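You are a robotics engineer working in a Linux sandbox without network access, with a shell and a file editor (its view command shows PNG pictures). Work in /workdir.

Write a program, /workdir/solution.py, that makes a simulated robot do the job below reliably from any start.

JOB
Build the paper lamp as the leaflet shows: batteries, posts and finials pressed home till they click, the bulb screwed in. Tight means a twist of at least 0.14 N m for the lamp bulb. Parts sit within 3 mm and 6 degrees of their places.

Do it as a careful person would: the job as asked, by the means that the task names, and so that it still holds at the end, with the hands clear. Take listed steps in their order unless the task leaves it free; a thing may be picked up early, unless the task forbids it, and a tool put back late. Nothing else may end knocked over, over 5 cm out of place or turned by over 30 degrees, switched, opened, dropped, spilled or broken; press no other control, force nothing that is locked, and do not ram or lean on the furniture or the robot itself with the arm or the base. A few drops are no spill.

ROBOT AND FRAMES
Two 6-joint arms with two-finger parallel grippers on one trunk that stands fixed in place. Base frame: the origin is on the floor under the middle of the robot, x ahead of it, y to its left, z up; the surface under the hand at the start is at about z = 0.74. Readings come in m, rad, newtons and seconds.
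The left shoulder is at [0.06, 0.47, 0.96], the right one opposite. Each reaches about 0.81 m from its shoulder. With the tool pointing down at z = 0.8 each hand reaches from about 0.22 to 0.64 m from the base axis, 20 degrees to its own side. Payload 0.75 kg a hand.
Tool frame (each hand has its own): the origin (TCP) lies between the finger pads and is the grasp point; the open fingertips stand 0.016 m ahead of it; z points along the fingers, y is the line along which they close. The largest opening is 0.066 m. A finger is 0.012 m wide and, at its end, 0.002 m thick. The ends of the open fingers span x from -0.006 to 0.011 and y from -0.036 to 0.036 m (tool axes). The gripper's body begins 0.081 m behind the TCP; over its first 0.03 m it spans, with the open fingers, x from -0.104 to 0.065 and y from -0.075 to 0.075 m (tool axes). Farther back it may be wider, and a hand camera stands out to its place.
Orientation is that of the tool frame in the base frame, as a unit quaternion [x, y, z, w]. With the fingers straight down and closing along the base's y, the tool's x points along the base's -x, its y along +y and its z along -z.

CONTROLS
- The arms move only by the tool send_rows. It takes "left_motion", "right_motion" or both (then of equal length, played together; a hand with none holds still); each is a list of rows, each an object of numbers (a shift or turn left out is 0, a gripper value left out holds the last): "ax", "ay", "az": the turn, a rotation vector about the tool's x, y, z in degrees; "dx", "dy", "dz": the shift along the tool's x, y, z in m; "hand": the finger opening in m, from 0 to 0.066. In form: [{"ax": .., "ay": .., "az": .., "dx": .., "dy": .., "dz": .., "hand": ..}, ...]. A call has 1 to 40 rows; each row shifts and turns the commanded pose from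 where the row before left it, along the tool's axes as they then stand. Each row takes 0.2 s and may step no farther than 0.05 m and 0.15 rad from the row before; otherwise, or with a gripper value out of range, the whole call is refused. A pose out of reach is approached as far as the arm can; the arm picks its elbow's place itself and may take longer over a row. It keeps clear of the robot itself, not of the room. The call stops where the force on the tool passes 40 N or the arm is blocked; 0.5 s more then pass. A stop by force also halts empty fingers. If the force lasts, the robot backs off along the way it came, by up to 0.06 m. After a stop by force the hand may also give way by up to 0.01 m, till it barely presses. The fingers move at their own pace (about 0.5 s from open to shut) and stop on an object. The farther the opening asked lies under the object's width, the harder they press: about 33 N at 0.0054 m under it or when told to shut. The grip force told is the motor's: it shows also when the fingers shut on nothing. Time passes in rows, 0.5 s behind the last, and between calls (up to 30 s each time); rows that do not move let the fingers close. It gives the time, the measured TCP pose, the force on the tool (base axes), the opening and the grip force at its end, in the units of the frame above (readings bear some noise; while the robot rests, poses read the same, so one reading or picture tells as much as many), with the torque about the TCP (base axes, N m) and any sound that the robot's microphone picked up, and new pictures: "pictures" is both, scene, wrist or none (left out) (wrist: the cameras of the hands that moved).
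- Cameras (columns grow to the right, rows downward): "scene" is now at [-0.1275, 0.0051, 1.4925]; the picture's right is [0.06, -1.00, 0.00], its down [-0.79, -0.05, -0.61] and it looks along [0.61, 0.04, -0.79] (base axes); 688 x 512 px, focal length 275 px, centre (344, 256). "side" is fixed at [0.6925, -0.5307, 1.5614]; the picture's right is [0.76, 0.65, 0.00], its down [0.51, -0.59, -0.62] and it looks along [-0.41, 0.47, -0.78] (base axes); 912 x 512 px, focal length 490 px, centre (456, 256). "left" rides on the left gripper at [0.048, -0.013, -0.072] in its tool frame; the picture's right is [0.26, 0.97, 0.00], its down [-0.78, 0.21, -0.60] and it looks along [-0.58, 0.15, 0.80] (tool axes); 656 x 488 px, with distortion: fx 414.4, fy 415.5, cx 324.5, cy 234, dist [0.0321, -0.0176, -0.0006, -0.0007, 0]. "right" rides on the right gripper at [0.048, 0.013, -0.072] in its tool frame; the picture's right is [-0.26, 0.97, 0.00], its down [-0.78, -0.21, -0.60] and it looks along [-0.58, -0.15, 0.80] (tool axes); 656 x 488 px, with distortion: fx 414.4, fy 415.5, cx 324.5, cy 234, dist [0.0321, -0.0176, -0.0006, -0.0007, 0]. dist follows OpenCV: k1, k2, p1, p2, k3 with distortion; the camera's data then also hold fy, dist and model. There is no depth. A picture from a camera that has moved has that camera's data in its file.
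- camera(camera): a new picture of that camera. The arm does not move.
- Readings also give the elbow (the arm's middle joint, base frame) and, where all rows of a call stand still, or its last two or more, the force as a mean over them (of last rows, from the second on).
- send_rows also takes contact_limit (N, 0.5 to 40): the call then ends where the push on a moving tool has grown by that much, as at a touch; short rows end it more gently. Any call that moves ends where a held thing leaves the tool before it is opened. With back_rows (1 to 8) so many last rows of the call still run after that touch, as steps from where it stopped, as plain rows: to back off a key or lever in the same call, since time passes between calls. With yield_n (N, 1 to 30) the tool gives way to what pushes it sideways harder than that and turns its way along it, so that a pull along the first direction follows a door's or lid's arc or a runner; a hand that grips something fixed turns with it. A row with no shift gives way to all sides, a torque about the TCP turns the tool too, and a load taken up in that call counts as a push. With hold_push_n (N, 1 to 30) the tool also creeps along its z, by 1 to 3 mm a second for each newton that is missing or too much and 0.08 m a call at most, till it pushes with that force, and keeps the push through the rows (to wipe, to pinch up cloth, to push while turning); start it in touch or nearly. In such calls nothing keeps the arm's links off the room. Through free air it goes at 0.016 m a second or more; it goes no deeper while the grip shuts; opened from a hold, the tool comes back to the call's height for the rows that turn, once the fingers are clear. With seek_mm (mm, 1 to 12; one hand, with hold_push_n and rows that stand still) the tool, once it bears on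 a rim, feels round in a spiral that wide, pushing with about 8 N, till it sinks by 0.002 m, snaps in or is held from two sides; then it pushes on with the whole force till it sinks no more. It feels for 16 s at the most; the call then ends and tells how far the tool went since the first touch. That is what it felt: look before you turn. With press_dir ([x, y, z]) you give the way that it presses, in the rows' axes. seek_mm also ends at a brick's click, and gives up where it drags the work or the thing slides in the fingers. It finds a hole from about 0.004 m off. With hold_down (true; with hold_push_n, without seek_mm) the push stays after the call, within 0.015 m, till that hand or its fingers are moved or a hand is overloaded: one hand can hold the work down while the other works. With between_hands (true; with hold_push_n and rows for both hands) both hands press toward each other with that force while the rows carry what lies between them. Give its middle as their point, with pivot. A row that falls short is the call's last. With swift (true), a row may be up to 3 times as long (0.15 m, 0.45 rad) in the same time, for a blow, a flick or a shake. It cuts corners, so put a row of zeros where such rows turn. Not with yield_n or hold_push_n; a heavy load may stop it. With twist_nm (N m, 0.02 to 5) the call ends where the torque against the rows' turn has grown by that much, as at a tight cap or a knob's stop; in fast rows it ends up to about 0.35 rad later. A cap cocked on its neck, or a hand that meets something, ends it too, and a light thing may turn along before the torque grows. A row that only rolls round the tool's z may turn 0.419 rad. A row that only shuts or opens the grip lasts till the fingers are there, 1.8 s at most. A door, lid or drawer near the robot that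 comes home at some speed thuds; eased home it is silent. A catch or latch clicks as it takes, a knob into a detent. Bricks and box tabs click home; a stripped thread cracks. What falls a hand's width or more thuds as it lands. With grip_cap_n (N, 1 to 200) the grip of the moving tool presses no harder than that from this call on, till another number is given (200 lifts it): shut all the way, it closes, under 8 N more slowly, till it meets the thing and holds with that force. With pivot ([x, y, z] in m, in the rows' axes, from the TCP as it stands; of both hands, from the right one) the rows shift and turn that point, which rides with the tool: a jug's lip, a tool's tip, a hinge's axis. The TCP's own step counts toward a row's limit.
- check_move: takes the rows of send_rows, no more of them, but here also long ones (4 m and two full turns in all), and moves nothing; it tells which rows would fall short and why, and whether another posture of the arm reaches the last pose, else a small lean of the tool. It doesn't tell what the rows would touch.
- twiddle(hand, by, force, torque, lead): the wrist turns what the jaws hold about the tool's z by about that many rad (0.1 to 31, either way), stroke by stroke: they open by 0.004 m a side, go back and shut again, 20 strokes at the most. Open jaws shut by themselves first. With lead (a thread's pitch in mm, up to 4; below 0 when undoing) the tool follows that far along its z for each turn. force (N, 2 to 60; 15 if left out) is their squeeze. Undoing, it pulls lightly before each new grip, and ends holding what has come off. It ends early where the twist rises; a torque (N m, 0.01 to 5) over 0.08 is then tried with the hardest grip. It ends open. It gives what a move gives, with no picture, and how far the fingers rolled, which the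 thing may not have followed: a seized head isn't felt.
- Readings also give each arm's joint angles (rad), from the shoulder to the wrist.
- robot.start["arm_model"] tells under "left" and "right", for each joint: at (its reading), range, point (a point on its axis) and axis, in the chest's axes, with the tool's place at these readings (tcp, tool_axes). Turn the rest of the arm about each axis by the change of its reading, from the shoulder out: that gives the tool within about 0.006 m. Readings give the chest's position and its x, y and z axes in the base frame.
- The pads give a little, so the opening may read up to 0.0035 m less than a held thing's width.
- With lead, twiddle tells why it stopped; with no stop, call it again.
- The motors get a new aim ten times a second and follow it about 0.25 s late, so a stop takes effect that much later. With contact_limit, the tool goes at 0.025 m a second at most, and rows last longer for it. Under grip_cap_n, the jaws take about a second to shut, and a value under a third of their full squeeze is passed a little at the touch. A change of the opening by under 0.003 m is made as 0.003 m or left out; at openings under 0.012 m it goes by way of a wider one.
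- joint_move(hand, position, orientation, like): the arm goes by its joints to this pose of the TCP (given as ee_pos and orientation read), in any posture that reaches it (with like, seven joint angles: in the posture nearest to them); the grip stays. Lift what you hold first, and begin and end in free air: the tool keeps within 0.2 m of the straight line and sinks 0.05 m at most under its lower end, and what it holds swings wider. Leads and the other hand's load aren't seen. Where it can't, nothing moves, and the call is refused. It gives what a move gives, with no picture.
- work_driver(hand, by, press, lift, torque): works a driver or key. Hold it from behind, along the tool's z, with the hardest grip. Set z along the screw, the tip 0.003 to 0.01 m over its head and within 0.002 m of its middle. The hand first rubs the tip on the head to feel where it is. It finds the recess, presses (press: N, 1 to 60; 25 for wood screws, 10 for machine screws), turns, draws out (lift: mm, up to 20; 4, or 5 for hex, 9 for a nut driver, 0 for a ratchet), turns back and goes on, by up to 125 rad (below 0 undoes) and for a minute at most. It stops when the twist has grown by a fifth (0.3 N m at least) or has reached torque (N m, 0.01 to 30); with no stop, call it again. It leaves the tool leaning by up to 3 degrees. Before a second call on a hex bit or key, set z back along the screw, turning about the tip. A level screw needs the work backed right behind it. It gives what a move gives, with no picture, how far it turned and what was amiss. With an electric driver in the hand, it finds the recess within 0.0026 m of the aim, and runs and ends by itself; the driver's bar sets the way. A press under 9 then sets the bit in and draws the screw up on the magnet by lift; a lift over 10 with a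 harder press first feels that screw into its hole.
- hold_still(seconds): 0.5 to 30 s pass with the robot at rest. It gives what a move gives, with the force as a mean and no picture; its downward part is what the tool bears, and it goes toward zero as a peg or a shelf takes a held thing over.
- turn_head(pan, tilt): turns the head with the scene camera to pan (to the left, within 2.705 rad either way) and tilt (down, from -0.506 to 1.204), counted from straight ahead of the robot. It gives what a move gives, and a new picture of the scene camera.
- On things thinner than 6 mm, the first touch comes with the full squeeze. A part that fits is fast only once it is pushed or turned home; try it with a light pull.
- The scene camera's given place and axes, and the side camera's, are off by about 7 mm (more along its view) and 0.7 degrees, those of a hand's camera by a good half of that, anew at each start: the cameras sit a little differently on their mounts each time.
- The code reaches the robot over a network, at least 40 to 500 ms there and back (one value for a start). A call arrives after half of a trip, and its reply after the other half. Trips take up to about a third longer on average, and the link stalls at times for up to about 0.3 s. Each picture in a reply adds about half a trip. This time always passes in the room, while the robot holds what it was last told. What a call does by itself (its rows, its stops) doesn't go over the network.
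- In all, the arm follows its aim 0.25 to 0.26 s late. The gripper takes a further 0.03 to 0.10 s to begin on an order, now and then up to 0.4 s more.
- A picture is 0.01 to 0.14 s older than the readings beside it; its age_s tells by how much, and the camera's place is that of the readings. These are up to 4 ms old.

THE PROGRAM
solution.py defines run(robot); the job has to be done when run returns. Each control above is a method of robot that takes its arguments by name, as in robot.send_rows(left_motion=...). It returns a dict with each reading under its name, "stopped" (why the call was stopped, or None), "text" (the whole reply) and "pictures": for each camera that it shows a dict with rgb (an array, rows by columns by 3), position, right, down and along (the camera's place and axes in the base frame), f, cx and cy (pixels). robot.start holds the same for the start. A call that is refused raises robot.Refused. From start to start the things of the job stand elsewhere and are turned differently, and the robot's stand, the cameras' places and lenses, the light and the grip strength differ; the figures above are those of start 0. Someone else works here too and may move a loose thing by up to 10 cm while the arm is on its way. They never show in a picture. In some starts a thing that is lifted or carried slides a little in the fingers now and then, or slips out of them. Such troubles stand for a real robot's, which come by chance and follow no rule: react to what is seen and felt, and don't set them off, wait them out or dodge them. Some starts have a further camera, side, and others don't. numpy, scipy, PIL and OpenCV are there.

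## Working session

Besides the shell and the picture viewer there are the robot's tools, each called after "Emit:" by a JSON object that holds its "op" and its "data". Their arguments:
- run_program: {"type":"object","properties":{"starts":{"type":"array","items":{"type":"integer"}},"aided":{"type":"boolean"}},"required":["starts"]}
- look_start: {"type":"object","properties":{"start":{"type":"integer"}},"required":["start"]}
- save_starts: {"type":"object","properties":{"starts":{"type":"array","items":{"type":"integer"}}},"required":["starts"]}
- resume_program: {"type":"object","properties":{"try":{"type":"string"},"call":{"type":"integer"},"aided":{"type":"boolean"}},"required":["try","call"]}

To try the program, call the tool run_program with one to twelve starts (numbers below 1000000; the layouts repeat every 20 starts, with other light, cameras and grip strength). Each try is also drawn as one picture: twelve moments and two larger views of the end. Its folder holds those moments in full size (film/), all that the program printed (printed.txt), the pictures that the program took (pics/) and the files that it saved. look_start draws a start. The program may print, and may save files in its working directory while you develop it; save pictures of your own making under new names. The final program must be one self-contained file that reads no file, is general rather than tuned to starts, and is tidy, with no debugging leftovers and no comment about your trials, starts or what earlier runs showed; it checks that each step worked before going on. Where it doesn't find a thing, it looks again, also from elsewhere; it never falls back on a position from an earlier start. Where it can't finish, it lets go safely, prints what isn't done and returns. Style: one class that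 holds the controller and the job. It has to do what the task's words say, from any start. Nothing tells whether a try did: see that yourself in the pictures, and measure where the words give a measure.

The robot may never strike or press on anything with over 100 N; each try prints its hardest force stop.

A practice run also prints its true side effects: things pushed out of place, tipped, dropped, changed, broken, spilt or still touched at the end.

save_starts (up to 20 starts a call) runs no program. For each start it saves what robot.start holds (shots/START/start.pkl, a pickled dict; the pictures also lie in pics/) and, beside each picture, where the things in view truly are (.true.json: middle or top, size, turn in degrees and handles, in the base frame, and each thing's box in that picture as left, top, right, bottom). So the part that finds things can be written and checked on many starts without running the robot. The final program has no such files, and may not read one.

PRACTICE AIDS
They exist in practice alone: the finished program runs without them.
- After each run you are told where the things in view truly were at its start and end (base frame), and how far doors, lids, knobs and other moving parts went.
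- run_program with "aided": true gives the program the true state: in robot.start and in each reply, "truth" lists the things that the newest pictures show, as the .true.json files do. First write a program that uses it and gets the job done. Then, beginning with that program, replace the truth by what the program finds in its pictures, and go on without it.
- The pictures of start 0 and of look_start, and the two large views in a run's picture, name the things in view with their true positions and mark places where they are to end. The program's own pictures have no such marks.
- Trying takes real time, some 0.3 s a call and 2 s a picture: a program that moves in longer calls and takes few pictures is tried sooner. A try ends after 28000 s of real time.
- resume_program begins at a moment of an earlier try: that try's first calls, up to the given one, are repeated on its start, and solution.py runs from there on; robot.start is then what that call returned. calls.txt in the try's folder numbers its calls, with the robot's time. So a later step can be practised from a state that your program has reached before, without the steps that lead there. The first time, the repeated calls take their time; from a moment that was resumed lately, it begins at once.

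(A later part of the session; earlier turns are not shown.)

```bash
cd /workdir && sed -n 320,623p src/job.py; cat src/dev.py src/full.py src/draw.py
```

```text
    def pass_over(self, giver, place, grip):
        part, taker = giver.held, self.other(giver)
        self.travel(giver, self.joints_for(giver, place @ inverse(part.T)))
        self.relax(giver)
        self.see_held(giver, 0.001, 0.03, alone=True)
        giver.course = [giver.tool.T]
        self.grasp(taker, part, grip)
        self.attach(taker, part, grip)
        giver.held = None
        self.let_go(giver)
        self.see_held(taker, 0.0005, 0.02)
        taker.course = [taker.tool.T]
        self.park(giver)

    def over(self, arm, goal, height):
        """The pose of the tool that holds its part this high over the goal; a round part keeps its turn."""
        D = shift(0, 0, height) @ self.base.T @ goal
        if len(arm.held.model.ways) > 4:
            D[:3, :3] = upright(placed(arm.held))[:3, :3]
        return D @ inverse(arm.held.T)

    def press(self, arm, force):
        """Presses the held part straight down for a moment, and sees where that has left it."""
        self.play(arm, [arm.joints] * 4, rest=2, force=np.linspace(0.25, 1, 4) * force, free=False)
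        self.note('pressed', force, self.reply[arm.name + '_force'], self.reply[arm.name + '_wrist_torque'], self.clicked)
        self.relax(arm)
        self.loosen(self.base, variances(0.0005, 0.0005, 0, 0, 0, 0.004))
        self.see_held(arm, 0.0007, 0.02)

    def thread(self, arm, goal, height, stray):
        """Lowers the held part through the opening that it meets at this height, and tells whether it went in."""
        part, aside = arm.held, shift(*self.rng.normal(0, stray, 2), 0)
        self.glide(arm, self.over(arm, goal, height + 0.007), step=0.005, rest=1)
        self.see_held(arm)
        self.misfit(part, goal)
        self.glide(arm, *(aside @ self.over(arm, goal, height + way) for way in (0.0055, -0.007)), step=0.002, rest=1, free=False)
        self.see_held(arm, 0.0007, 0.03)
        for force, least in ((5, -0.002), (9, 0.001)):
            if least < height - self.misfit(part, goal).above < 0.005 and not self.clicked:
                self.press(arm, force)
        fit = self.misfit(part, goal)
        if self.clicked or (fit.above < height - 0.0045 and fit.beside < 0.004 and fit.askew < 0.15):
            return True
        self.note('RETRY')
        self.glide(arm, shift(0, 0, height + 0.005 - min(fit.above, height)) @ arm.tool.T, step=0.004, free=False)
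        self.see_held(arm, 0.0007, 0.03)
        return False

    def put_in(self, arm, goal):
        """Brings the held part over its seat, threads it in and sends it home."""
        kind = arm.held.model
        self.travel(arm, self.joints_for(arm, shift(0, 0, kind.hover + 0.022) @ self.base.T @ goal @ inverse(arm.held.T)))
        self.clicked = False
        self.watch(arm, goal)
        for height in sorted({kind.hover, kind.entry}, reverse=True):
            if not any(self.thread(arm, goal, height, 0.0004 * attempt) for attempt in range(5)):
                raise RuntimeError(f'the {kind.name} does not go in')
        if kind is BULB:
            return self.let_go(arm)
        self.send_home(arm, goal)

    def send_home(self, arm, goal):
        """Lowers a part that has entered its seat to the bottom, presses it home, lets go and checks."""
        part, kind = arm.held, arm.held.model
        above = self.misfit(part, goal).above
        while above > (0.005 if kind.push else 0.002) and not self.clicked:
            step = min(above, 0.032)
            self.glide(arm, self.over(arm, goal, above - step), step=0.004, rest=1, free=False)
            self.see_held(arm, 0.0007, 0.02)
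            before, above = above, self.misfit(part, goal).above
            if before - above < 0.5 * step:
                break
        for force in np.array([1, 1.35, 1.7, 2.1]) * kind.push if kind.push else (4, 8):
            fit = self.misfit(part, goal)
            if not fit.inside or (self.clicked if kind.push else fit.above < 0.0012):
                break
            self.press(arm, force)
        if not self.clicked and self.misfit(part, goal).above > kind.entry - 0.003:
            raise RuntimeError(f'the {kind.name} does not go down')
        self.let_go(arm)
        part.loose, part.origin, part.pushes = False, part.T, part.pushes + 1
        part.astray = not self.borne_out(self.look(*self.arms, focus=[part]), part, 0.25)

    def is_home(self, part, seat):
        fit = self.misfit(part, seat)
        if part.model is BULB or not fit.inside:
            return False
        if part.model.push:
            return part.clicked or (part.pushes > 1 and fit.above < 0.0012)
        return fit.above < 0.0025 + 0.0005 * part.pushes and fit.beside < 0.003 and fit.askew < 0.08

    def fix(self, part, seat):
        """Enters a part as built in."""
        part.T, part.parent, part.done = self.nearest_way(part, seat), self.base, True
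        self.doubt(part, variances([0.0003] * 3, [0.004] * 3))
        self.note('DONE', part.model.name)

    def swing(self, arm, T, bulb, width, margin):
        """Joint readings that swing the tool from T clockwise round the socket, as far as the arm gets."""
        things, path = self.surroundings(arm, [bulb], other_arm=False), []
        for turn in np.arange(18) * -0.14:
            q = self.joints_for(arm, self.base.T @ pose(rz(turn)) @ inverse(self.base.T) @ T)
            if slack(q) < margin or self.clearance(arm, q, things, fingers_skin(width)) < 0.006:
                break
            if path and np.abs(q - path[-1]).max() > 0.45:
                break
            path.append(q)
        return path

    def stroke(self, arm, bulb):
        """Turns the bulb once, bearing down so that the base stays. Tells the twist at the end, friction and all."""
        path = self.swing(arm, arm.tool.T, bulb, BULB.width, 0.08)
        if len(path) < 4:
            raise RuntimeError('there is no room to turn the bulb')
        reply = self.play(arm, [arm.joints] * 2 + path, rest=3, force=5, free=False)
        torque = np.array(reply[arm.name + '_wrist_torque'])
        twist = torque @ (UP - forward(arm.side, arm.joints)[:3, 2]) / 2
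        self.note('stroke', len(path), twist, reply[arm.name + '_force'], torque, arm.width)
        return None if reply['stopped'] else twist

    def screw_in(self, bulb, seat):
        """Turns the bulb stroke by stroke till the pads slip on it against a twist well beyond what is asked."""
        bulb.T, bulb.parent, bulb.loose = shift(0, 0, self.misfit(bulb, seat).above) @ seat, self.base, False
        starts = [(len(self.swing(arm, placed(bulb) @ grip, bulb, BULB.opening, 0.15)) - 6 * np.hypot(*grip[:2, 2]), arm, grip)
                  for arm in self.arms for _, first in BULB_TURNING_GRIPS for grip in BULB.ways @ first]
        _, arm, grip = max(starts, key=lambda start: start[0] + self.rng.normal(0, self.setbacks))
        self.park(self.other(arm))
        self.doubt(bulb, variances(0.0005, 0.0005, 0.0015, 0.02, 0.02, 0.001))
        self.grasp(arm, bulb, grip)
        twists, tight = [], 0
        for _ in range(30):
            twist = self.stroke(arm, bulb)
            self.relax(arm)
            self.send(arm, [{'hand': BULB.opening}])
            if twist is not None:
                twists.append(twist)
                usual = np.median(twists[:max(len(twists) - 1 - tight, 1)]) if len(twists) > 3 else 0.15
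                tight = tight + 1 if twist > min(usual, 0.25) + 0.17 else 0
            start = self.base.T @ shift(*bulb.T[:3, 3]) @ grip
            if twist is not None:
                self.play(arm, self.swing(arm, start, bulb, BULB.opening, 0.05)[::-2] or [arm.joints], rest=1)
            self.loosen(self.base, variances(0.0015, 0.0015, 0, 0, 0, 0.03))
            self.loosen(bulb, variances(0, 0, 0.001, 0.003, 0.003, 0))
            if not self.borne_out(self.look(arm, focus=[self.base, bulb]), bulb, 0.25):
                bulb.astray = True
                raise RuntimeError('the bulb is not in its socket')
            if tight >= 2 and self.misfit(bulb, seat).above < 0.003 + 0.0005 * (tight - 2):
                self.let_go(arm)
                return self.fix(bulb, seat)
            self.misfit(bulb, seat)
            self.settle(arm, self.base.T @ shift(*bulb.T[:3, 3]) @ grip)
            if not self.shut(arm, BULB):
                raise RuntimeError('the jaws missed the bulb')
        raise RuntimeError('the bulb does not get tight')

    def make_room(self):
        """Slides and turns the base a little by its socket, if the far panel would be out of reach otherwise."""
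        ease = self.panel_ease(self.base.T)
        self.note('ease', ease)
        if ease > 0.22:
            return
        built = [part for part in self.parts if rides_on(part, self.base)]
        things, skin = self.surroundings(self.left, built + self.fixtures[:1], other_arm=False), shell(BASE.boxes, 0.012)
        goals = []
        for x, y, turn in product((0, -0.013, -0.026, -0.038), (-0.012, 0, 0.012), np.arange(-4, 6) * 0.088):
            T = pose(rz(turn), (x, y, 0))
            room = min(gap(moved(self.base.T @ nudge(offset(self.base.T, T) * t), skin), things) for t in (0.35, 0.7, 1))
            if room > 0.005:
                goals.append((min(self.panel_ease(T), 0.32) - np.hypot(x, y) - 0.1 * abs(turn) + 3 * min(room, 0.015) - 0.045, T))
        merit, goal = max(goals, key=lambda option: option[0], default=(ease, None))
        if merit < ease + 0.02:
            return
        hold = max(self.holds_on(self.base), default=None,
                   key=lambda hold: hold.merit + 5 * min(slack(self.joints_for(hold.arm, goal @ hold.grip)), 0.3))
        if hold is None:
            return
        self.note('ROOM', goal[:3, 3], logm(goal[:3, :3]), merit, hold.arm.name)
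        self.park(self.other(hold.arm))
        self.grasp(hold.arm, self.base, hold.grip)
        start = hold.arm.tool.T.copy()
        self.glide(hold.arm, goal @ inverse(self.base.T) @ start, step=0.003, rest=1, free=False)
        T = upright(hold.arm.tool.T @ inverse(start) @ self.base.T)
        self.base.T = pose(T[:3, :3], (*(hold.arm.tool.T @ inverse(hold.grip))[:2, 3], self.base.T[2, 3]))
        self.loosen(self.base, variances(0.002, 0.002, 0, 0, 0, 0.08))
        self.let_go(hold.arm)
        for _ in range(2):
            self.look(hold.arm, focus=[self.base])
            self.loosen(self.base, variances(0.001, 0.001, 0, 0, 0, 0.01))
        self.note('base', self.base.T[:3, 3], logm(self.base.T[:3, :3]))

    # ------------------------------------------------------------ the job

    def attempt(self, step, *arguments):
        """Does a step, and tells whether it went through."""
        try:
            step(*arguments)
            return True
        except (RuntimeError, np.linalg.LinAlgError, self.robot.Refused) as trouble:
            print(f'Setback: {trouble}.')
            self.note('SETBACK', trouble)
            return False

    def free_hands(self, seat=None):
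        """Opens jaws that have nothing to carry."""
        for arm in self.arms:
            arm.course = []
            if self.has_dropped(arm):
                arm.held.astray = True
            if arm.grips is not None:
                if arm.held is None or arm.held.astray or (seat is not None and self.misfit(arm.held, seat).inside):
                    self.let_go(arm)

    def advance(self, kind, seat):
        """Does the next step toward getting a part of this kind into the seat, from wherever things are."""
        self.free_hands(seat)
        for part in [part for part in self.parts if part.astray]:
            self.find_again(part, seat)
        spare = [part for part in self.parts if part.model is kind and not part.done]
        for arm in self.arms:
            if arm.held is not None:
                if kind is BULB and self.setbacks < 3:
                    self.make_room()
                return self.carry_on(arm, seat)
        for part in spare:
            if self.is_home(part, seat):
                return self.fix(part, seat)
            if self.misfit(part, seat).inside:
                return self.screw_in(part, seat) if kind is BULB else self.push_again(part, seat)
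        plans = [plan for part in spare for plan in self.plans(part, self.holds_on(part), seat, self.margin)]
        if not plans:
            self.search_for(kind)
            raise RuntimeError(f'no {kind.name} is within reach')
        plan = max(plans, key=lambda plan: plan.merit)
        self.note('TAKE', kind.name, plan.part.T[:3, 3], plan.hold.arm.name, 'z', plan.hold.grip[:3, 2], 'at', apply(plan.hold.grip, PAD), plan.step.func.__name__, plan.merit)
        self.take(plan.hold.arm, plan.part, plan.hold.grip)
        self.lift(plan.hold.arm)

    def carry_on(self, arm, seat):
        """Does the best next step with the part in the hand."""
        plans = self.plans(arm.held, [Record(merit=0, bonus=0, arm=arm, grip=inverse(arm.held.T))], seat, 0.0)
        arm.stuck += 1
        if not plans:
            raise RuntimeError(f'no way leads on with the {arm.held.model.name}')
        plan = max(plans, key=lambda plan: plan.merit)
        self.note('STEP', plan.step.func.__name__, arm.name, plan.merit)
        plan.step()

    def push_again(self, part, seat):
        """Grips a part that is in its seat but not home and pushes it on; if that is no use, takes it out."""
        hold = max(self.holds_on(part), key=lambda hold: hold.merit + hold.bonus, default=None)
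        if hold is None:
            raise RuntimeError(f'the {part.model.name} is not home and cannot be gripped')
        self.note('AGAIN', part.model.name, part.pushes)
        goal, part.loose = self.nearest_way(part, seat), False
        self.take(hold.arm, part, hold.grip)
        if part.pushes > 2:
            part.pushes = 0
            return self.lift(hold.arm)
        self.watch(hold.arm, goal)
        self.send_home(hold.arm, goal)

    def built(self, kind):
        return sum(part.model is kind and part.done for part in self.parts)

    def install(self, kind, number):
        self.setbacks = 0
        for _ in range(30):
            self.setbacks += not self.attempt(self.advance, kind, kind.seats[number])
            if self.built(kind) > number:
                return
            if self.setbacks > 9:
                break
        raise RuntimeError(f'{kind.name} {number + 1} could not be put in')

    def put_away(self, arm):
        """Lays the held part back where it came from, or else on a free spot of the mat."""
        part, hold = arm.held, Record(arm=arm, grip=inverse(arm.held.T))
        things = self.surroundings(arm, other_arm=False)
        for T in [part.origin, *self.resting_places(part)]:
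            for _, rest in self.layings(hold, part.model, T, things):
                if self.attempt(self.lay_down, arm, rest) or arm.held is None or self.has_dropped(arm):
                    return

    def assemble(self):
        self.survey()
        self.attempt(self.make_room)
        for kind in STEPS:
            for number in range(len(kind.seats)):
                self.install(kind, number)

    def build(self):
        """Does the job, and leaves the hands empty and clear."""
        finished = self.attempt(self.assemble)
        self.attempt(self.free_hands)
        for arm in self.arms:
            if arm.held is not None:
                self.attempt(self.put_away, arm)
        self.attempt(self.free_hands)
        for arm in self.arms:
            if self.base is not None:
                self.attempt(self.park, arm)
        missing = [f'{len(kind.seats) - self.built(kind)} x {kind.name}' for kind in STEPS if self.built(kind) < len(kind.seats)]
        print('The lamp is built.' if finished else f'Not put in: {", ".join(missing)}.')
import sys, time, pickle, os, traceback
cv2.setNumThreads(1)
np.set_printoptions(precision=4,suppress=True,linewidth=220)
def fmt(x):
    if isinstance(x,(float,np.floating)): return f'{x:.4g}'
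    if isinstance(x,np.ndarray): return np.array2string(x,precision=4,separator=' ')
    return str(x)
class Spy:
    def __init__(s,r): s.r=r; s.n=0; s.b=None
    def __getattr__(s,k):
        f=getattr(s.r,k)
        if k in('start','Refused') or not callable(f): return f
        def g(**a):
            s.n+=1; s.last=r=f(**a)
            if s.b is not None:
                s.b.clock=r.get('clock',s.b.clock)
                extra=[l for l in r.get('text','').split('\n') if l.strip() and not l.startswith(('left_','right_','chest','head','clock','left joints','right joints'))]
                if k in('camera','joint_move','turn_head'): extra=[l for l in extra if 'heard' in l or 'stop' in l]
                if extra: s.b.note('REPLY',k,'|'.join(extra)[:260])
            return r
        return g
class Dev(LampBuilder):
    def __init__(self,robot):
        self.out=open('dev.txt','w',buffering=1); self.log=[]; self.clock=0; self.calls=0; self.shot=0; self.t0=time.time(); self.overlays=True; self.pending=None
        super().__init__(Spy(robot)); self.robot.b=self
    def note(self,*a): print(f'[{self.robot.n} {self.clock:.0f}]',*map(fmt,a),file=self.out)
    def note_play(self,arm,path,free): self.pending=dict(path=np.array(path),free=free,learnt=arm.learnt.copy())
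    def send(self,arm,rows,**o):
        q0=arm.joints.copy(); aim=arm.aim.copy(); pend,self.pending=self.pending,None
        r=super().send(arm,rows,**o); self.reply=r
        self.log.append(dict(h=arm.name,n=self.robot.n,q0=q0,aim0=aim,rows=rows,q=arm.joints.copy(),o=o,T=arm.tool.T.copy(),play=pend,r={k:v for k,v in r.items() if k!='pictures'}))
        return r
    def measure_mount(self,arm):
        r=super().measure_mount(arm); self.note('mount',arm.name,support(r)[0],(offset(arm.mount,arm.camera.T)*1e3).round(1)); return r
    def snap(self,arm):
        v=super().snap(arm); v.call=self.robot.n; return v
    def register(self,views,focus=()):
        T0=[v.arm.tool.T.copy() for v in views]; F0=[p.T.copy() for p in focus]
        r=super().register(views,focus); self.shot+=1
        self.note('see',self.shot,*[f'{v.arm.name[0]} {(offset(T,v.arm.tool.T)*1e3).round(1).tolist()}' for v,T in zip(views,T0)],'%.2f/%d'%support(r),*[f'{p.model.name} {"%.2f/%d"%support(r,[p])} {(offset(T,p.T)*1e3).round(1).tolist()}' for p,T in zip(focus,F0)])
        if self.overlays:
            for seen in r.sights: cv2.imwrite(f'see{self.shot:03d}_{seen.view.arm.name}.jpg',draw(seen,1.5),[1,85])
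        self.log.append(dict(shot=self.shot,views=[dict(call=v.call,h=v.arm.name,C=placed(v.camera),bodies=[(b.model.name,placed(b)) for b in self.bodies()]) for i,v in enumerate(views)]))
        return r
    def save(self):
        import resource
        self.note('cpu',time.process_time(),'real',time.time()-self.t0,'MB',resource.getrusage(0).ru_maxrss//1024)
        pickle.dump(self.log,open('log.pkl','wb'))
    def checkpoint(self,name):
        self.calls=self.robot.n
        d={k:v for k,v in vars(self).items() if k not in('robot','out','log')}
        models={id(m):k for k,m in globals().items() if isinstance(m,Record) and hasattr(m,'boxes')}; models.update({id(m):f'FINGERS[{i}]' for i,m in enumerate(FINGERS)})
        class P(pickle.Pickler):
            def persistent_id(s,o): return models.get(id(o))
        with open(f'state_{name}.pkl','wb') as f: P(f).dump(d)
        self.note('CHECKPOINT',name,'call',self.calls)
    def advance(self,kind,seat):
        self.checkpoint(str(self.robot.n)); return super().advance(kind,seat)
    @classmethod
    def restore(cls,robot,path):
        class U(pickle.Unpickler):
            def persistent_load(s,k): return eval(k)
        self=cls.__new__(cls); vars(self).update(U(open(path,'rb')).load())
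        self.robot=Spy(robot); self.robot.n=self.calls; self.robot.b=self; self.out=open('dev.txt','w',buffering=1); self.log=[]; self.t0=time.time()
        return self
def guarded(b,f):
    try: f(b)
    except Exception: b.note(traceback.format_exc()); print(traceback.format_exc()[-300:])
    b.save()
def run(robot): guarded(Dev(robot),Dev.build)
def draw(seen,scale=1,rot=True,gamma=0.7):
    im=(255*(seen.view.rgb[...,::-1]/255.)**gamma).astype('u1').copy()
    im=cv2.resize(im,None,fx=scale,fy=scale,interpolation=cv2.INTER_CUBIC if scale>1 else cv2.INTER_AREA)
    uv,_=project(seen,[]); good=getattr(seen,'good',np.zeros(len(uv)))
    for (u,v),g,d in zip((uv+0.5)*scale-0.5,good,seen.differs):
        c=((0,255,0) if d else (255,255,0)) if g>0.3 else ((0,0,255) if d else (255,0,255))
        iu,iv=int(round(u)),int(round(v))
        if 0<=iu<im.shape[1]-1 and 0<=iv<im.shape[0]-1: im[iv:iv+1+(scale>1.2),iu:iu+1+(scale>1.2)]=c
    return im[::-1,::-1].copy() if rot else im
def sheet(ims,cols,name='/workdir/v/a.png',labels=None):
    H=max(i.shape[0] for i in ims);W=max(i.shape[1] for i in ims)
    ims=[cv2.copyMakeBorder(i,0,H-i.shape[0],0,W-i.shape[1],0) for i in ims]
    for im,l in zip(ims,labels or []): cv2.putText(im,str(l),(5,18),0,0.55,(0,255,255),2)
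    while len(ims)%cols: ims.append(np.zeros_like(ims[0]))
    cv2.imwrite(name,np.vstack([np.hstack(ims[i:i+cols]) for i in range(0,len(ims),cols)]))
```

```bash
cd /workdir && ls runs/015_start101 | head -30; grep -v ' see ' runs/015_start101/dev.txt | cut -c1-200 | head -90
```

```text
calls.txt
dev.txt
film
film.png
log.pkl
pics
printed.txt
see001_left.jpg
see002_left.jpg
see003_left.jpg
see004_left.jpg
see005_left.jpg
see006_left.jpg
see007_left.jpg
see008_right.jpg
see009_right.jpg
see010_right.jpg
see011_right.jpg
see012_right.jpg
see013_right.jpg
see014_right.jpg
see015_right.jpg
see016_right.jpg
see017_right.jpg
see018_left.jpg
see018_right.jpg
see019_left.jpg
see019_right.jpg
see020_left.jpg
see020_right.jpg
[1 0] kit [ 0.4886 -0.0457  0.7497] 0.8591
[12 17] mount left 0.9325 [-0.3 -2.1 -4.6  1.1 -1.8 -0.5]
[13 17] guesses roof [ 0.0422 -0.2195 -0.0001] True [ 0. -0.  1.] 625 0.87
[13 17] guesses bulb [-0.1124  0.0422  0.0054] False [-0.2 -0.9  0.3] 540 0.71 [-0.1 -1.  -0. ] 517 0.65 [0. 1. 0.] 316 0.26
[13 17] guesses battery [-0.2329 -0.0947  0.0071] True [ 1.   0.1 -0. ] 336 0.99 [-1.  -0.1  0. ] 151 0.65 [-0.  0.  1.] -2 0.15
[13 17] guesses finial [ 0.0874 -0.3188  0.0001] True [-0. -0.  1.] 577 0.99 [-0.5  0.9 -0. ] 528 0.87 [ 0. -0. -1.] 524 0.99
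[15 22] guesses bulb [-0.0432  0.0507  0.0499] False [-0.2 -1.  -0. ] 276 0.10 [0. 0. 1.] 262 0.09 [-0.4 -0.9  0.3] 255 0.10
[15 22] guesses finial [-0.0609 -0.2795 -0.0001] True [-0.  0.  1.] 584 0.97 [-0. -0. -1.] 540 0.91 [ 0.  1. -0.] 515 0.79
[17 31] guesses bulb [-0.1118  0.0429  0.0047] False [-0.2 -0.9  0.3] 520 0.67 [-0.1 -1.   0. ] 473 0.56 [-0. -0.  1.] 368 0.46
[19 34] guesses bulb [-0.1129  0.0432  0.0052] True [-0.2 -0.9  0.3] 786 0.85 [-0. -1. -0.] 732 0.72 [0. 0. 1.] 461 0.37
[19 34] guesses battery [-0.1356 -0.1254  0.0069] True [0.4 0.9 0. ] 321 0.82 [-0.4 -0.9 -0. ] 230 0.85 [-0. -0.  1.] 21 0.09
[33 57] mount right 0.8926 [-1.9 -1.9  1.9  3.7 -8.8 -1.4]
[38 70] guesses finial [-0.0696  0.0099  0.0212] False [-0. -0. -1.] 45 0.00 [-0.  0.  1.] 38 0.00 [ 0.5 -0.9  0. ] 5 0.06
[40 74] guesses finial [-0.169  -0.1111 -0.    ] True [ 0. -0.  1.] 538 0.92 [ 0. -0. -1.] 425 0.92 [-0.5  0.8  0. ] 402 0.48
[40 74] guesses finial [-0.0692  0.0094  0.0212] False [-0. -0. -1.] 55 0.00 [-0. -0.  1.] 39 0.00 [-0.4  0.9 -0. ] 6 0.02
[44 80] guesses finial [ 0.121  -0.5466  0.005 ] False [-1. -0.  0.] 384 0.04 [0. 0. 1.] 377 0.01 [ 1.  0. -0.] 354 0.04
[46 84] guesses finial [-0.1488 -0.3908  0.    ] True [-0. -0.  1.] 446 0.87 [-0.  0. -1.] 335 0.85 [-0.7 -0.8  0. ] 208 0.37
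[47 88] ease 0.3539
[47 88] CHECKPOINT 47 call 47
[47 88] TAKE battery [-0.1358 -0.1253  0.007 ] right z [ 0.8415  0.     -0.5403] at [-0.0004  0.      0.0403] put_in 2.594
[52 98] at part right [0.0321 0.2581 1.0908]
[53 100] closed 0.0126
[54 101] lift 0.015 [-1.6429 -1.9016 14.0357] [-0.2, 0.9, -7.7]
[55 103] lift 0.03 [ 1.3793  1.7674 32.7721] [16.1, 20.4, -6.2]
[56 103] rival 0.7128 56.32 0.712 56.31 [ 0.1 -0.  -0.1  0.  -1.1 -0. ]
[56 103] CHECKPOINT 56 call 56
[56 103] STEP put_in right 1.879
[61 119] rival 0.7346 121.8 0.7394 120.3 [ 0.   0.  -0.1  0.   0.9  0. ]
[64 122] rival 0.7263 119.3 0.722 119.3 [ 0.1  0.   0.   0.  -1.9  0. ]
[64 122] misfit battery [-0.8  0.1 26.7] [1. 4. 2.]
[67 127] rival 0.6135 101.2 0.6231 100.5 [-0.1  0.  -0.2  0.   4.9 -0. ]
[67 127] misfit battery [ 0.5 -0.5 14.8] [2. 2. 0.]
[67 127] misfit battery [ 0.5 -0.5 14.8] [2. 2. 0.]
[67 127] misfit battery [ 0.5 -0.5 14.8] [2. 2. 0.]
[67 127] misfit battery [ 0.5 -0.5 14.8] [2. 2. 0.]
[70 130] rival 0.4734 93.14 0.5822 93.49 [-2.6  0.   0.4  0.  64.2 -0.2]
[70 130] JUMP
[70 130] misfit battery [ 0.  -0.6  6.9] [-2. 63.  0.]
[73 133] rival 0.6038 91.72 0.6219 93.11 [-1.2  0.   0.1  0.  30.4 -0.1]
[73 133] misfit battery [ 1.6 -0.3  6.5] [ 2. -0. -7.]
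[73 133] misfit battery [ 1.6 -0.3  6.5] [ 2. -0. -7.]
[74 137] REPLY send_rows heard: snap
[74 137] pressed 14 [9.5, 7.3, 20.2] [0.42, -0.13, 0.08] True
[77 138] rival 0.6331 84.69 0.6714 85.09 [  1.1   0.   -0.1   0.  -23.9   0.1]
[77 138] misfit battery [-1.1  0.1  0.3] [-15.  19.   4.]
[82 144] CHECKPOINT 82 call 82
[82 144] misfit battery [-1.  -0.4  0.4] [-20.  26.   6.]
[82 144] DONE battery
[82 144] CHECKPOINT 82 call 82
[82 144] SETBACK no battery is within reach
[82 144] CHECKPOINT 82 call 82
[82 144] SETBACK no battery is within reach
[82 144] CHECKPOINT 82 call 82
[82 144] SETBACK no battery is within reach
[82 144] CHECKPOINT 82 call 82
[82 144] SETBACK no battery is within reach
[82 144] CHECKPOINT 82 call 82
[82 144] SETBACK no battery is within reach
[82 144] CHECKPOINT 82 call 82
[82 144] SETBACK no battery is within reach
[82 144] CHECKPOINT 82 call 82
[82 144] SETBACK no battery is within reach
[82 144] CHECKPOINT 82 call 82
[82 144] SETBACK no battery is within reach
[82 144] CHECKPOINT 82 call 82
[82 144] SETBACK no battery is within reach
[82 144] CHECKPOINT 82 call 82
[82 144] SETBACK no battery is within reach
[82 144] SETBACK battery 2 could not be put in
[84 162] cpu 23.42 real 301.6 MB 166
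```

```bash
cd /workdir && grep -v ' see ' runs/015_start117/dev.txt | grep -n -E 'ROOM|base|ease|SETBACK|DONE|TAKE|STEP' | cut -c1-200 | head -70
```

```text
14:[47 98] ease -0.4
16:[47 98] TAKE battery [-0.2277 -0.0205  0.0071] right z [0.9463 0.     0.3233] at [-0.0024  0.      0.0042] lay_down -1.312
23:[56 116] STEP lay_down right -2.151
25:[64 136] TAKE battery [-0.1967  0.016   0.0073] left z [ 0.6929  0.1857 -0.6967] at [-0.0003 -0.0001  0.0403] put_in 2.889
31:[75 163] STEP put_in left 1.328
50:[98 203] DONE battery
52:[98 203] SETBACK no battery is within reach
54:[98 203] SETBACK no battery is within reach
56:[98 203] SETBACK no battery is within reach
58:[98 203] TAKE battery [-0.1038 -0.0773  0.0071] right z [ 0.9975  0.     -0.0707] at [-0.0025  0.      0.0052] lay_down -1.504
64:[110 236] STEP lay_down right -1.802
66:[118 256] TAKE battery [-0.198   0.0044  0.0072] right z [ 0.7174  0.     -0.6967] at [-0.0004  0.      0.0403] put_in 3.37
73:[128 280] STEP put_in right 1.557
93:[152 324] DONE battery
95:[152 324] TAKE bulb [-0.0938  0.0071  0.0053] right z [ 0.7566  0.2027 -0.6216] at [0.0015 0.0004 0.0478] put_in 3.429
101:[162 350] ease -0.4
102:[162 350] ROOM [-0.026  0.012  0.   ] [0.   0.   0.44] 0.2474 left
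105:[176 380] base [-0.0216  0.0141  0.0002] [-0.     0.     0.056]
106:[176 380] STEP put_in right 1.599
167:[323 694] DONE bulb
169:[323 694] TAKE post [-0.155   0.15    0.0011] right z [ 0.      0.8912 -0.4536] at [0.     0.0036 0.0882] put_in 2.079
176:[333 721] STEP put_in right 1.414
189:[356 764] DONE post
191:[356 764] TAKE post [-0.155   0.3451  0.0011] left z [-0.     -0.7174 -0.6967] at [-0.     -0.0029  0.0872] put_in 2.929
197:[369 801] STEP put_in left 1.573
219:[395 843] DONE post
221:[395 843] TAKE post [-0.155   0.28    0.0012] left z [-0.     -0.7833 -0.6216] at [-0.     -0.0031  0.0675] put_in 3.291
229:[406 874] STEP put_in left 1.511
248:[429 915] DONE post
250:[429 915] TAKE post [-0.1549  0.215   0.0011] left z [-0.     -0.7174 -0.6967] at [-0.     -0.0029  0.0472] put_in 4.175
257:[442 952] STEP put_in left 2.083
272:[465 989] DONE post
274:[465 989] SETBACK no panel is within reach
276:[465 989] SETBACK no panel is within reach
278:[465 989] SETBACK no panel is within reach
280:[465 989] SETBACK no panel is within reach
282:[465 989] SETBACK no panel is within reach
284:[465 989] SETBACK no panel is within reach
286:[465 989] SETBACK no panel is within reach
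288:[465 989] SETBACK no panel is within reach
290:[465 989] SETBACK no panel is within reach
292:[465 989] SETBACK no panel is within reach
293:[465 989] SETBACK panel 1 could not be put in
```

```bash
cd /workdir && grep -n -E 'bulb|ROOM|base|ease|SETBACK|stroke|REPLY' runs/015_start103/dev.txt | cut -c1-220 | head -90
```

```text
7:[15 18] guesses bulb [-0.1938 -0.0355  0.02  ] False [-0.1  1.  -0. ] 156 0.44 [0.1 0.9 0.3] 150 0.43 [-0.2 -0.9  0.3] 122 0.25
13:[19 27] guesses bulb [-0.1824  0.0448  0.0051] True [-0.4 -0.9  0.3] 746 0.74 [-0.3 -1.   0. ] 676 0.63 [-0.  0.  1.] 441 0.33
31:[47 70] ease -0.4
32:[47 70] ROOM [0.    0.012 0.   ] [0.    0.    0.352] 0.2728 left
33:[49 75] see 15 l [0.5, 0.1, 0.9, 0.2, 2.2, -0.2] 0.81/317 base 0.82/305 [-0.0, 0.0, 0.0, 0.0, -0.0, 0.1]
34:[51 77] see 16 l [0.1, 0.0, 0.1, -0.1, -0.4, 0.4] 0.91/237 base 0.90/230 [-0.0, 0.0, 0.0, 0.0, 0.0, 0.0]
37:[59 88] see 17 l [0.3, -0.1, 0.2, 0.6, 0.2, -0.0] 0.90/292 base 0.90/276 [1.9, -2.1, 0.0, 0.0, -0.0, -288.8]
38:[60 88] see 18 l [-0.0, -0.0, 0.1, 0.1, -0.0, 0.3] 0.90/292 base 0.89/276 [0.2, -0.1, 0.0, 0.0, -0.0, -0.8]
39:[60 88] base [-0.0004  0.0061  0.0002] [ 0.     -0.      0.0459]
81:[103 176] REPLY send_rows heard: snap
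134:[160 275] REPLY send_rows heard: snap
144:[168 281] TAKE bulb [-0.1824  0.045   0.0055] right z [ 0.7566 -0.2027 -0.6216] at [ 0.0015 -0.0004  0.0478] put_in 3.91
145:[172 298] see 50 r [0.4, -0.0, 0.0, 0.6, -0.2, 0.3] 0.88/719 bulb 0.94/96 [0.2, -0.4, -0.3, -9.2, -4.7, -1.7]
146:[174 300] see 51 r [-0.1, -0.1, 0.0, 0.2, -0.4, -0.1] 0.75/626 bulb 0.94/87 [1.5, 0.1, 0.0, 1.7, -30.9, -2.3]
151:[180 308] see 52 r [0.1, 0.1, -0.2, -0.2, -0.1, 0.1] 0.82/453 bulb 0.70/82 [-0.5, 0.4, -1.2, 2.7, -11.7, -0.2]
154:[180 308] ease -0.4
155:[180 308] ROOM [0. 0. 0.] [ 0.     0.    -0.352] 0.2848 left
156:[183 319] see 53 l [0.1, -0.1, 0.3, 0.5, 0.1, -0.3] 0.90/358 base 0.91/241 [0.0, 0.0, 0.0, 0.0, -0.0, -0.1]
157:[185 321] see 54 l [0.0, 0.1, 0.0, 0.3, -0.1, -0.2] 0.90/294 base 0.90/205 [-0.0, -0.0, 0.0, 0.0, -0.0, -0.0]
160:[192 332] see 55 l [0.0, 0.0, 0.0, 0.0, 0.0, 0.0] 0.23/376 base 0.28/268 [0.0, 0.0, 0.0, 0.0, 0.0, 0.0]
161:[193 332] see 56 l [0.0, 0.0, 0.0, 0.0, 0.0, 0.0] 0.22/376 base 0.27/269 [0.0, 0.0, 0.0, 0.0, 0.0, 0.0]
162:[193 332] base [0.0025 0.0031 0.0002] [-0.     -0.     -0.3544]
164:[199 347] see 57 l [1.0, 0.2, 0.1, -0.3, -0.6, -1.1] r [-0.6, -0.2, -0.1, 0.3, -0.6, 0.0] 0.41/1320 bulb 0.54/142 [-0.8, 0.2, -0.1, 3.1, 13.5, 1.1]
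166:[202 350] see 58 l [0.1, 0.0, 0.0, -0.7, -0.6, 0.1] r [-0.2, -0.1, -0.1, 0.4, -0.4, -0.3] 0.41/1156 bulb 0.51/131 [0.2, -0.0, 0.0, -0.4, -3.4, -0.5]
168:[202 350] misfit bulb [-0.6 -0.6 20. ] [ 1.  3. -1.]
169:[205 353] see 59 l [-0.1, -0.1, -0.0, -0.2, -0.3, 0.1] r [-0.1, -0.1, 0.1, 0.0, 0.0, -0.4] 0.42/1064 bulb 0.57/122 [0.5, -0.1, -0.0, -1.9, -9.5, 0.2]
171:[205 353] misfit bulb [1.3 1.1 9.1] [ -0. -15.   3.]
172:[205 353] misfit bulb [1.3 1.1 9.1] [ -0. -15.   3.]
173:[205 353] misfit bulb [1.3 1.1 9.1] [ -0. -15.   3.]
175:[208 358] misfit bulb [1.  1.4 9. ] [ -1. -13.   6.]
176:[208 358] misfit bulb [1.  1.4 9. ] [ -1. -13.   6.]
177:[208 358] misfit bulb [1.  1.4 9. ] [ -1. -13.   6.]
178:[211 368] see 60 l [0.0, -0.4, 0.3, 1.2, -0.2, -1.0] 0.45/322 bulb 0.36/82 [-0.2, 0.1, -0.2, -5.8, -14.3, -0.0]
179:[213 370] see 61 l [0.0, 0.0, 0.0, 0.0, 0.0, 0.0] 0.32/317 bulb 0.14/89 [0.0, 0.0, 0.0, 0.0, 0.0, 0.0]
180:[213 370] SETBACK the bulb is not where it was
182:[216 381] see 62 r [-0.1, 0.0, -0.3, 1.9, -0.2, 0.0] 0.55/1072 bulb 0.97/47 [-0.4, 0.4, 4.6, -10.0, -8.3, 0.0]
183:[216 381] misfit bulb [-0.5  0.4  7.6] [-10.  -8.   0.]
184:[216 381] misfit bulb [-0.5  0.4  7.6] [-10.  -8.   0.]
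185:[216 381] misfit bulb [-0.5  0.4  7.6] [-10.  -8.   0.]
186:[218 387] see 63 r [0.1, -0.4, -0.4, 0.5, -0.8, -0.8] 0.48/547 bulb 0.79/86 [-0.4, -0.0, 1.8, -2.9, -17.5, -0.0]
187:[220 389] see 64 r [0.0, 0.0, 0.0, 0.0, 0.0, 0.0] 0.38/476 bulb 0.73/91 [0.0, 0.0, 0.0, 0.0, 0.0, 0.0]
188:[220 389] SETBACK the bulb is not where it was
190:[223 403] see 65 r [-0.2, -0.2, -0.1, -0.0, -0.6, -0.8] 0.56/753 bulb 0.72/42 [0.3, 0.0, 4.1, -1.1, 2.8, -0.2]
191:[223 403] misfit bulb [0.3 0.  7.1] [-1.  3. -0.]
192:[223 403] misfit bulb [0.3 0.  7.1] [-1.  3. -0.]
193:[223 403] misfit bulb [0.3 0.  7.1] [-1.  3. -0.]
194:[227 418] see 66 l [0.0, 0.0, 0.0, 0.0, 0.0, 0.0] 0.24/321 bulb 0.30/84 [0.0, 0.0, 0.0, 0.0, 0.0, 0.0]
195:[227 418] SETBACK the bulb is not where it was
197:[229 424] see 67 r [-0.1, 0.1, -0.1, 0.5, -0.9, 0.8] 0.63/1149 bulb 0.59/49 [-0.4, 0.3, 5.9, -4.7, -6.1, -0.1]
198:[229 424] misfit bulb [-0.4  0.3  8.9] [-5. -6. -0.]
199:[229 424] misfit bulb [-0.4  0.3  8.9] [-5. -6. -0.]
200:[229 424] misfit bulb [-0.4  0.3  8.9] [-5. -6. -0.]
201:[232 432] see 68 l [-0.2, -0.4, 0.2, 1.3, -0.6, -0.9] 0.41/329 bulb 0.28/82 [-0.2, 0.1, -0.2, -8.0, -12.6, -0.0]
202:[234 434] see 69 l [0.0, 0.0, 0.0, 0.0, 0.0, 0.0] 0.32/315 bulb 0.16/88 [0.0, 0.0, 0.0, 0.0, 0.0, 0.0]
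203:[234 434] SETBACK the bulb is not where it was
205:[236 442] see 70 l [0.5, -0.7, 0.1, -0.8, 0.6, 0.4] 0.56/1440 bulb 0.91/41 [-0.9, 0.0, 4.9, -0.5, -16.7, -0.0]
206:[236 442] misfit bulb [-0.9  0.   7.9] [ -0. -17.  -0.]
207:[236 442] misfit bulb [-0.9  0.   7.9] [ -0. -17.  -0.]
208:[236 442] misfit bulb [-0.9  0.   7.9] [ -0. -17.  -0.]
209:[238 450] see 71 l [-0.3, -0.3, 0.1, 0.6, -1.0, -0.5] 0.42/331 bulb 0.29/81 [-0.1, 0.1, 0.3, -8.6, -10.8, -0.0]
210:[240 451] see 72 l [0.0, 0.0, 0.0, 0.0, 0.0, 0.0] 0.32/317 bulb 0.17/88 [0.0, 0.0, 0.0, 0.0, 0.0, 0.0]
211:[240 451] SETBACK the bulb is not where it was
213:[243 461] see 73 r [-0.0, -0.3, -0.5, 1.1, -0.1, -0.6] 0.62/901 bulb 0.89/35 [0.1, 0.5, 3.8, -9.8, 1.6, 0.0]
214:[243 461] misfit bulb [0.1 0.5 6.8] [-10.   2.  -0.]
215:[243 461] misfit bulb [0.1 0.5 6.8] [-10.   2.  -0.]
216:[243 461] misfit bulb [0.1 0.5 6.8] [-10.   2.  -0.]
217:[245 467] see 74 r [0.1, -0.4, -0.2, 0.6, -0.8, -0.4] 0.48/547 bulb 0.80/86 [-0.4, -0.0, 2.3, -3.5, -16.2, -0.0]
218:[247 469] see 75 r [0.0, 0.0, 0.0, 0.0, 0.0, 0.0] 0.37/478 bulb 0.67/94 [0.0, 0.0, 0.0, 0.0, 0.0, 0.0]
219:[247 469] SETBACK the bulb is not where it was
221:[250 480] see 76 r [-0.2, 0.2, 0.1, -0.1, -1.1, 0.5] 0.62/1258 bulb 0.60/46 [-0.4, 0.3, 5.9, -5.1, -6.7, 0.0]
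222:[250 480] misfit bulb [-0.4  0.3  8.9] [-5. -7.  0.]
223:[250 480] misfit bulb [-0.4  0.3  8.9] [-5. -7.  0.]
224:[250 480] misfit bulb [-0.4  0.3  8.9] [-5. -7.  0.]
225:[253 490] see 77 r [-0.2, -0.1, -0.2, -0.5, -0.7, 0.0] 0.45/444 bulb 0.72/86 [-0.3, 0.1, 0.4, -4.0, -14.6, -0.0]
226:[255 492] see 78 r [0.0, 0.0, 0.0, 0.0, 0.0, 0.0] 0.32/440 bulb 0.51/97 [0.0, 0.0, 0.0, 0.0, 0.0, 0.0]
227:[255 492] SETBACK the bulb is not where it was
229:[257 501] see 79 r [0.0, 0.0, 0.0, 0.0, 0.0, 0.0] 0.29/516 bulb 0.60/43 [0.0, 0.0, 0.0, 0.0, 0.0, 0.0]
230:[260 510] see 80 l [0.1, 0.0, -0.2, -0.8, -0.3, -0.3] 0.48/654 bulb 0.65/46 [0.2, 0.3, 4.5, -5.1, 3.5, 0.1]
231:[260 510] misfit bulb [0.2 0.3 7.5] [-5.  3.  0.]
232:[260 510] misfit bulb [0.2 0.3 7.5] [-5.  3.  0.]
233:[260 510] misfit bulb [0.2 0.3 7.5] [-5.  3.  0.]
234:[262 515] see 81 l [0.5, 0.7, -0.7, -1.8, -1.5, -3.0] 0.73/1003 bulb 0.82/34 [-0.2, -0.1, 0.9, 8.4, -17.1, 0.0]
235:[262 515] SETBACK a straight way is out of reach
237:[262 515] misfit bulb [-0.2 -0.1  8.3] [  8. -17.   0.]
238:[262 515] misfit bulb [-0.2 -0.1  8.3] [  8. -17.   0.]
239:[262 515] misfit bulb [-0.2 -0.1  8.3] [  8. -17.   0.]
240:[264 519] see 82 l [0.5, 0.0, -0.0, -0.9, 0.2, 1.5] 0.56/586 bulb 0.89/12 [-0.0, -0.1, 0.0, 3.5, -2.7, -0.0]
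241:[264 519] SETBACK a straight way is out of reach
243:[264 519] misfit bulb [-0.  -0.1  8.4] [ 3. -3. -0.]
244:[264 519] misfit bulb [-0.  -0.1  8.4] [ 3. -3. -0.]
```

```bash
cd /workdir && for s in 100 103 105 107 108 109 117; do echo == $s; grep -A9 -E 'ROOM' runs/015_start$s/dev.txt | grep -E 'ROOM|base \[|closed|at part' | cut -c1-200; done
```

```text
== 100
[47 70] ROOM [0. 0. 0.] [ 0.     0.    -0.176] 0.3024 right
[54 80] at part right [-0.3353  0.5966  1.2921]
[55 81] closed 0.0256
[61 87] base [-0.0004 -0.0004  0.0002] [-0.      0.     -0.0021]
[166 251] ROOM [0. 0. 0.] [ 0.     0.    -0.176] 0.3024 left
[173 269] at part left [ 0.0833 -0.4558 -0.5408]
[174 270] closed 0.0256
[180 275] base [ 0.0008 -0.0004  0.0002] [-0.     -0.     -0.0014]
== 103
[47 70] ROOM [0.    0.012 0.   ] [0.    0.    0.352] 0.2728 left
[53 80] at part left [-0.1464 -0.0887 -0.9233]
[54 81] closed 0.0256
[60 88] base [-0.0004  0.0061  0.0002] [ 0.     -0.      0.0459]
[180 308] ROOM [0. 0. 0.] [ 0.     0.    -0.352] 0.2848 left
[186 323] at part left [-0.2117  0.2739  0.4635]
[187 324] closed 0.0256
[193 332] base [0.0025 0.0031 0.0002] [-0.     -0.     -0.3544]
== 105
[47 69] ROOM [0. 0. 0.] [ 0.     0.    -0.176] 0.3024 left
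[52 78] at part left [ 0.8333  0.1797 -0.176 ]
[53 78] closed 0.0252
[59 84] base [ 0.001  -0.0003  0.0002] [-0.0001 -0.     -0.0031]
[159 244] ROOM [0. 0. 0.] [ 0.     0.    -0.176] 0.3024 left
[165 259] at part left [ 0.0549  0.3853 -0.798 ]
[166 260] closed 0.0255
[172 266] base [0.001  0.0005 0.0002] [-0.     -0.     -0.0015]
== 107
== 108
[47 87] ROOM [0. 0. 0.] [ 0.     0.    -0.176] 0.3024 left
[52 97] at part left [-0.0407  0.4985 -0.6431]
[53 98] closed 0.0255
[59 106] base [0.0006 0.0003 0.0001] [-0.     -0.     -0.0001]
[183 364] ROOM [0. 0. 0.] [ 0.     0.    -0.176] 0.3024 right
[190 385] at part right [-0.2194 -1.0153 -1.3208]
[191 386] closed 0.0255
[197 393] base [0.0008 0.0006 0.0002] [-0.    -0.    -0.001]
[217 442] ROOM [0. 0. 0.] [ 0.     0.    -0.176] 0.3024 right
[225 463] at part right [0.7353 0.407  1.9038]
[226 464] closed 0.0257
[232 472] base [ 0.0004 -0.0002  0.0002] [-0.     -0.     -0.0001]
== 109
[47 82] ROOM [0. 0. 0.] [0.    0.    0.176] 0.3024 right
[53 92] at part right [ 0.3053 -0.0926 -0.2112]
[54 93] closed 0.0252
[60 100] base [ 0.0006 -0.0006  0.0001] [-0.     -0.     -0.0002]
[165 289] ROOM [0. 0. 0.] [ 0.     0.    -0.176] 0.3024 right
[171 308] at part right [-0.9577  0.1786 -0.1354]
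[172 309] closed 0.0256
[178 316] base [ 0.0004 -0.0005  0.0002] [-0.      0.      0.0023]
== 117
[162 350] ROOM [-0.026  0.012  0.   ] [0.   0.   0.44] 0.2474 left
[169 369] at part left [ 0.8603  0.6037 -0.659 ]
[170 370] closed 0.0256
[176 380] base [-0.0216  0.0141  0.0002] [-0.     0.     0.056]
```

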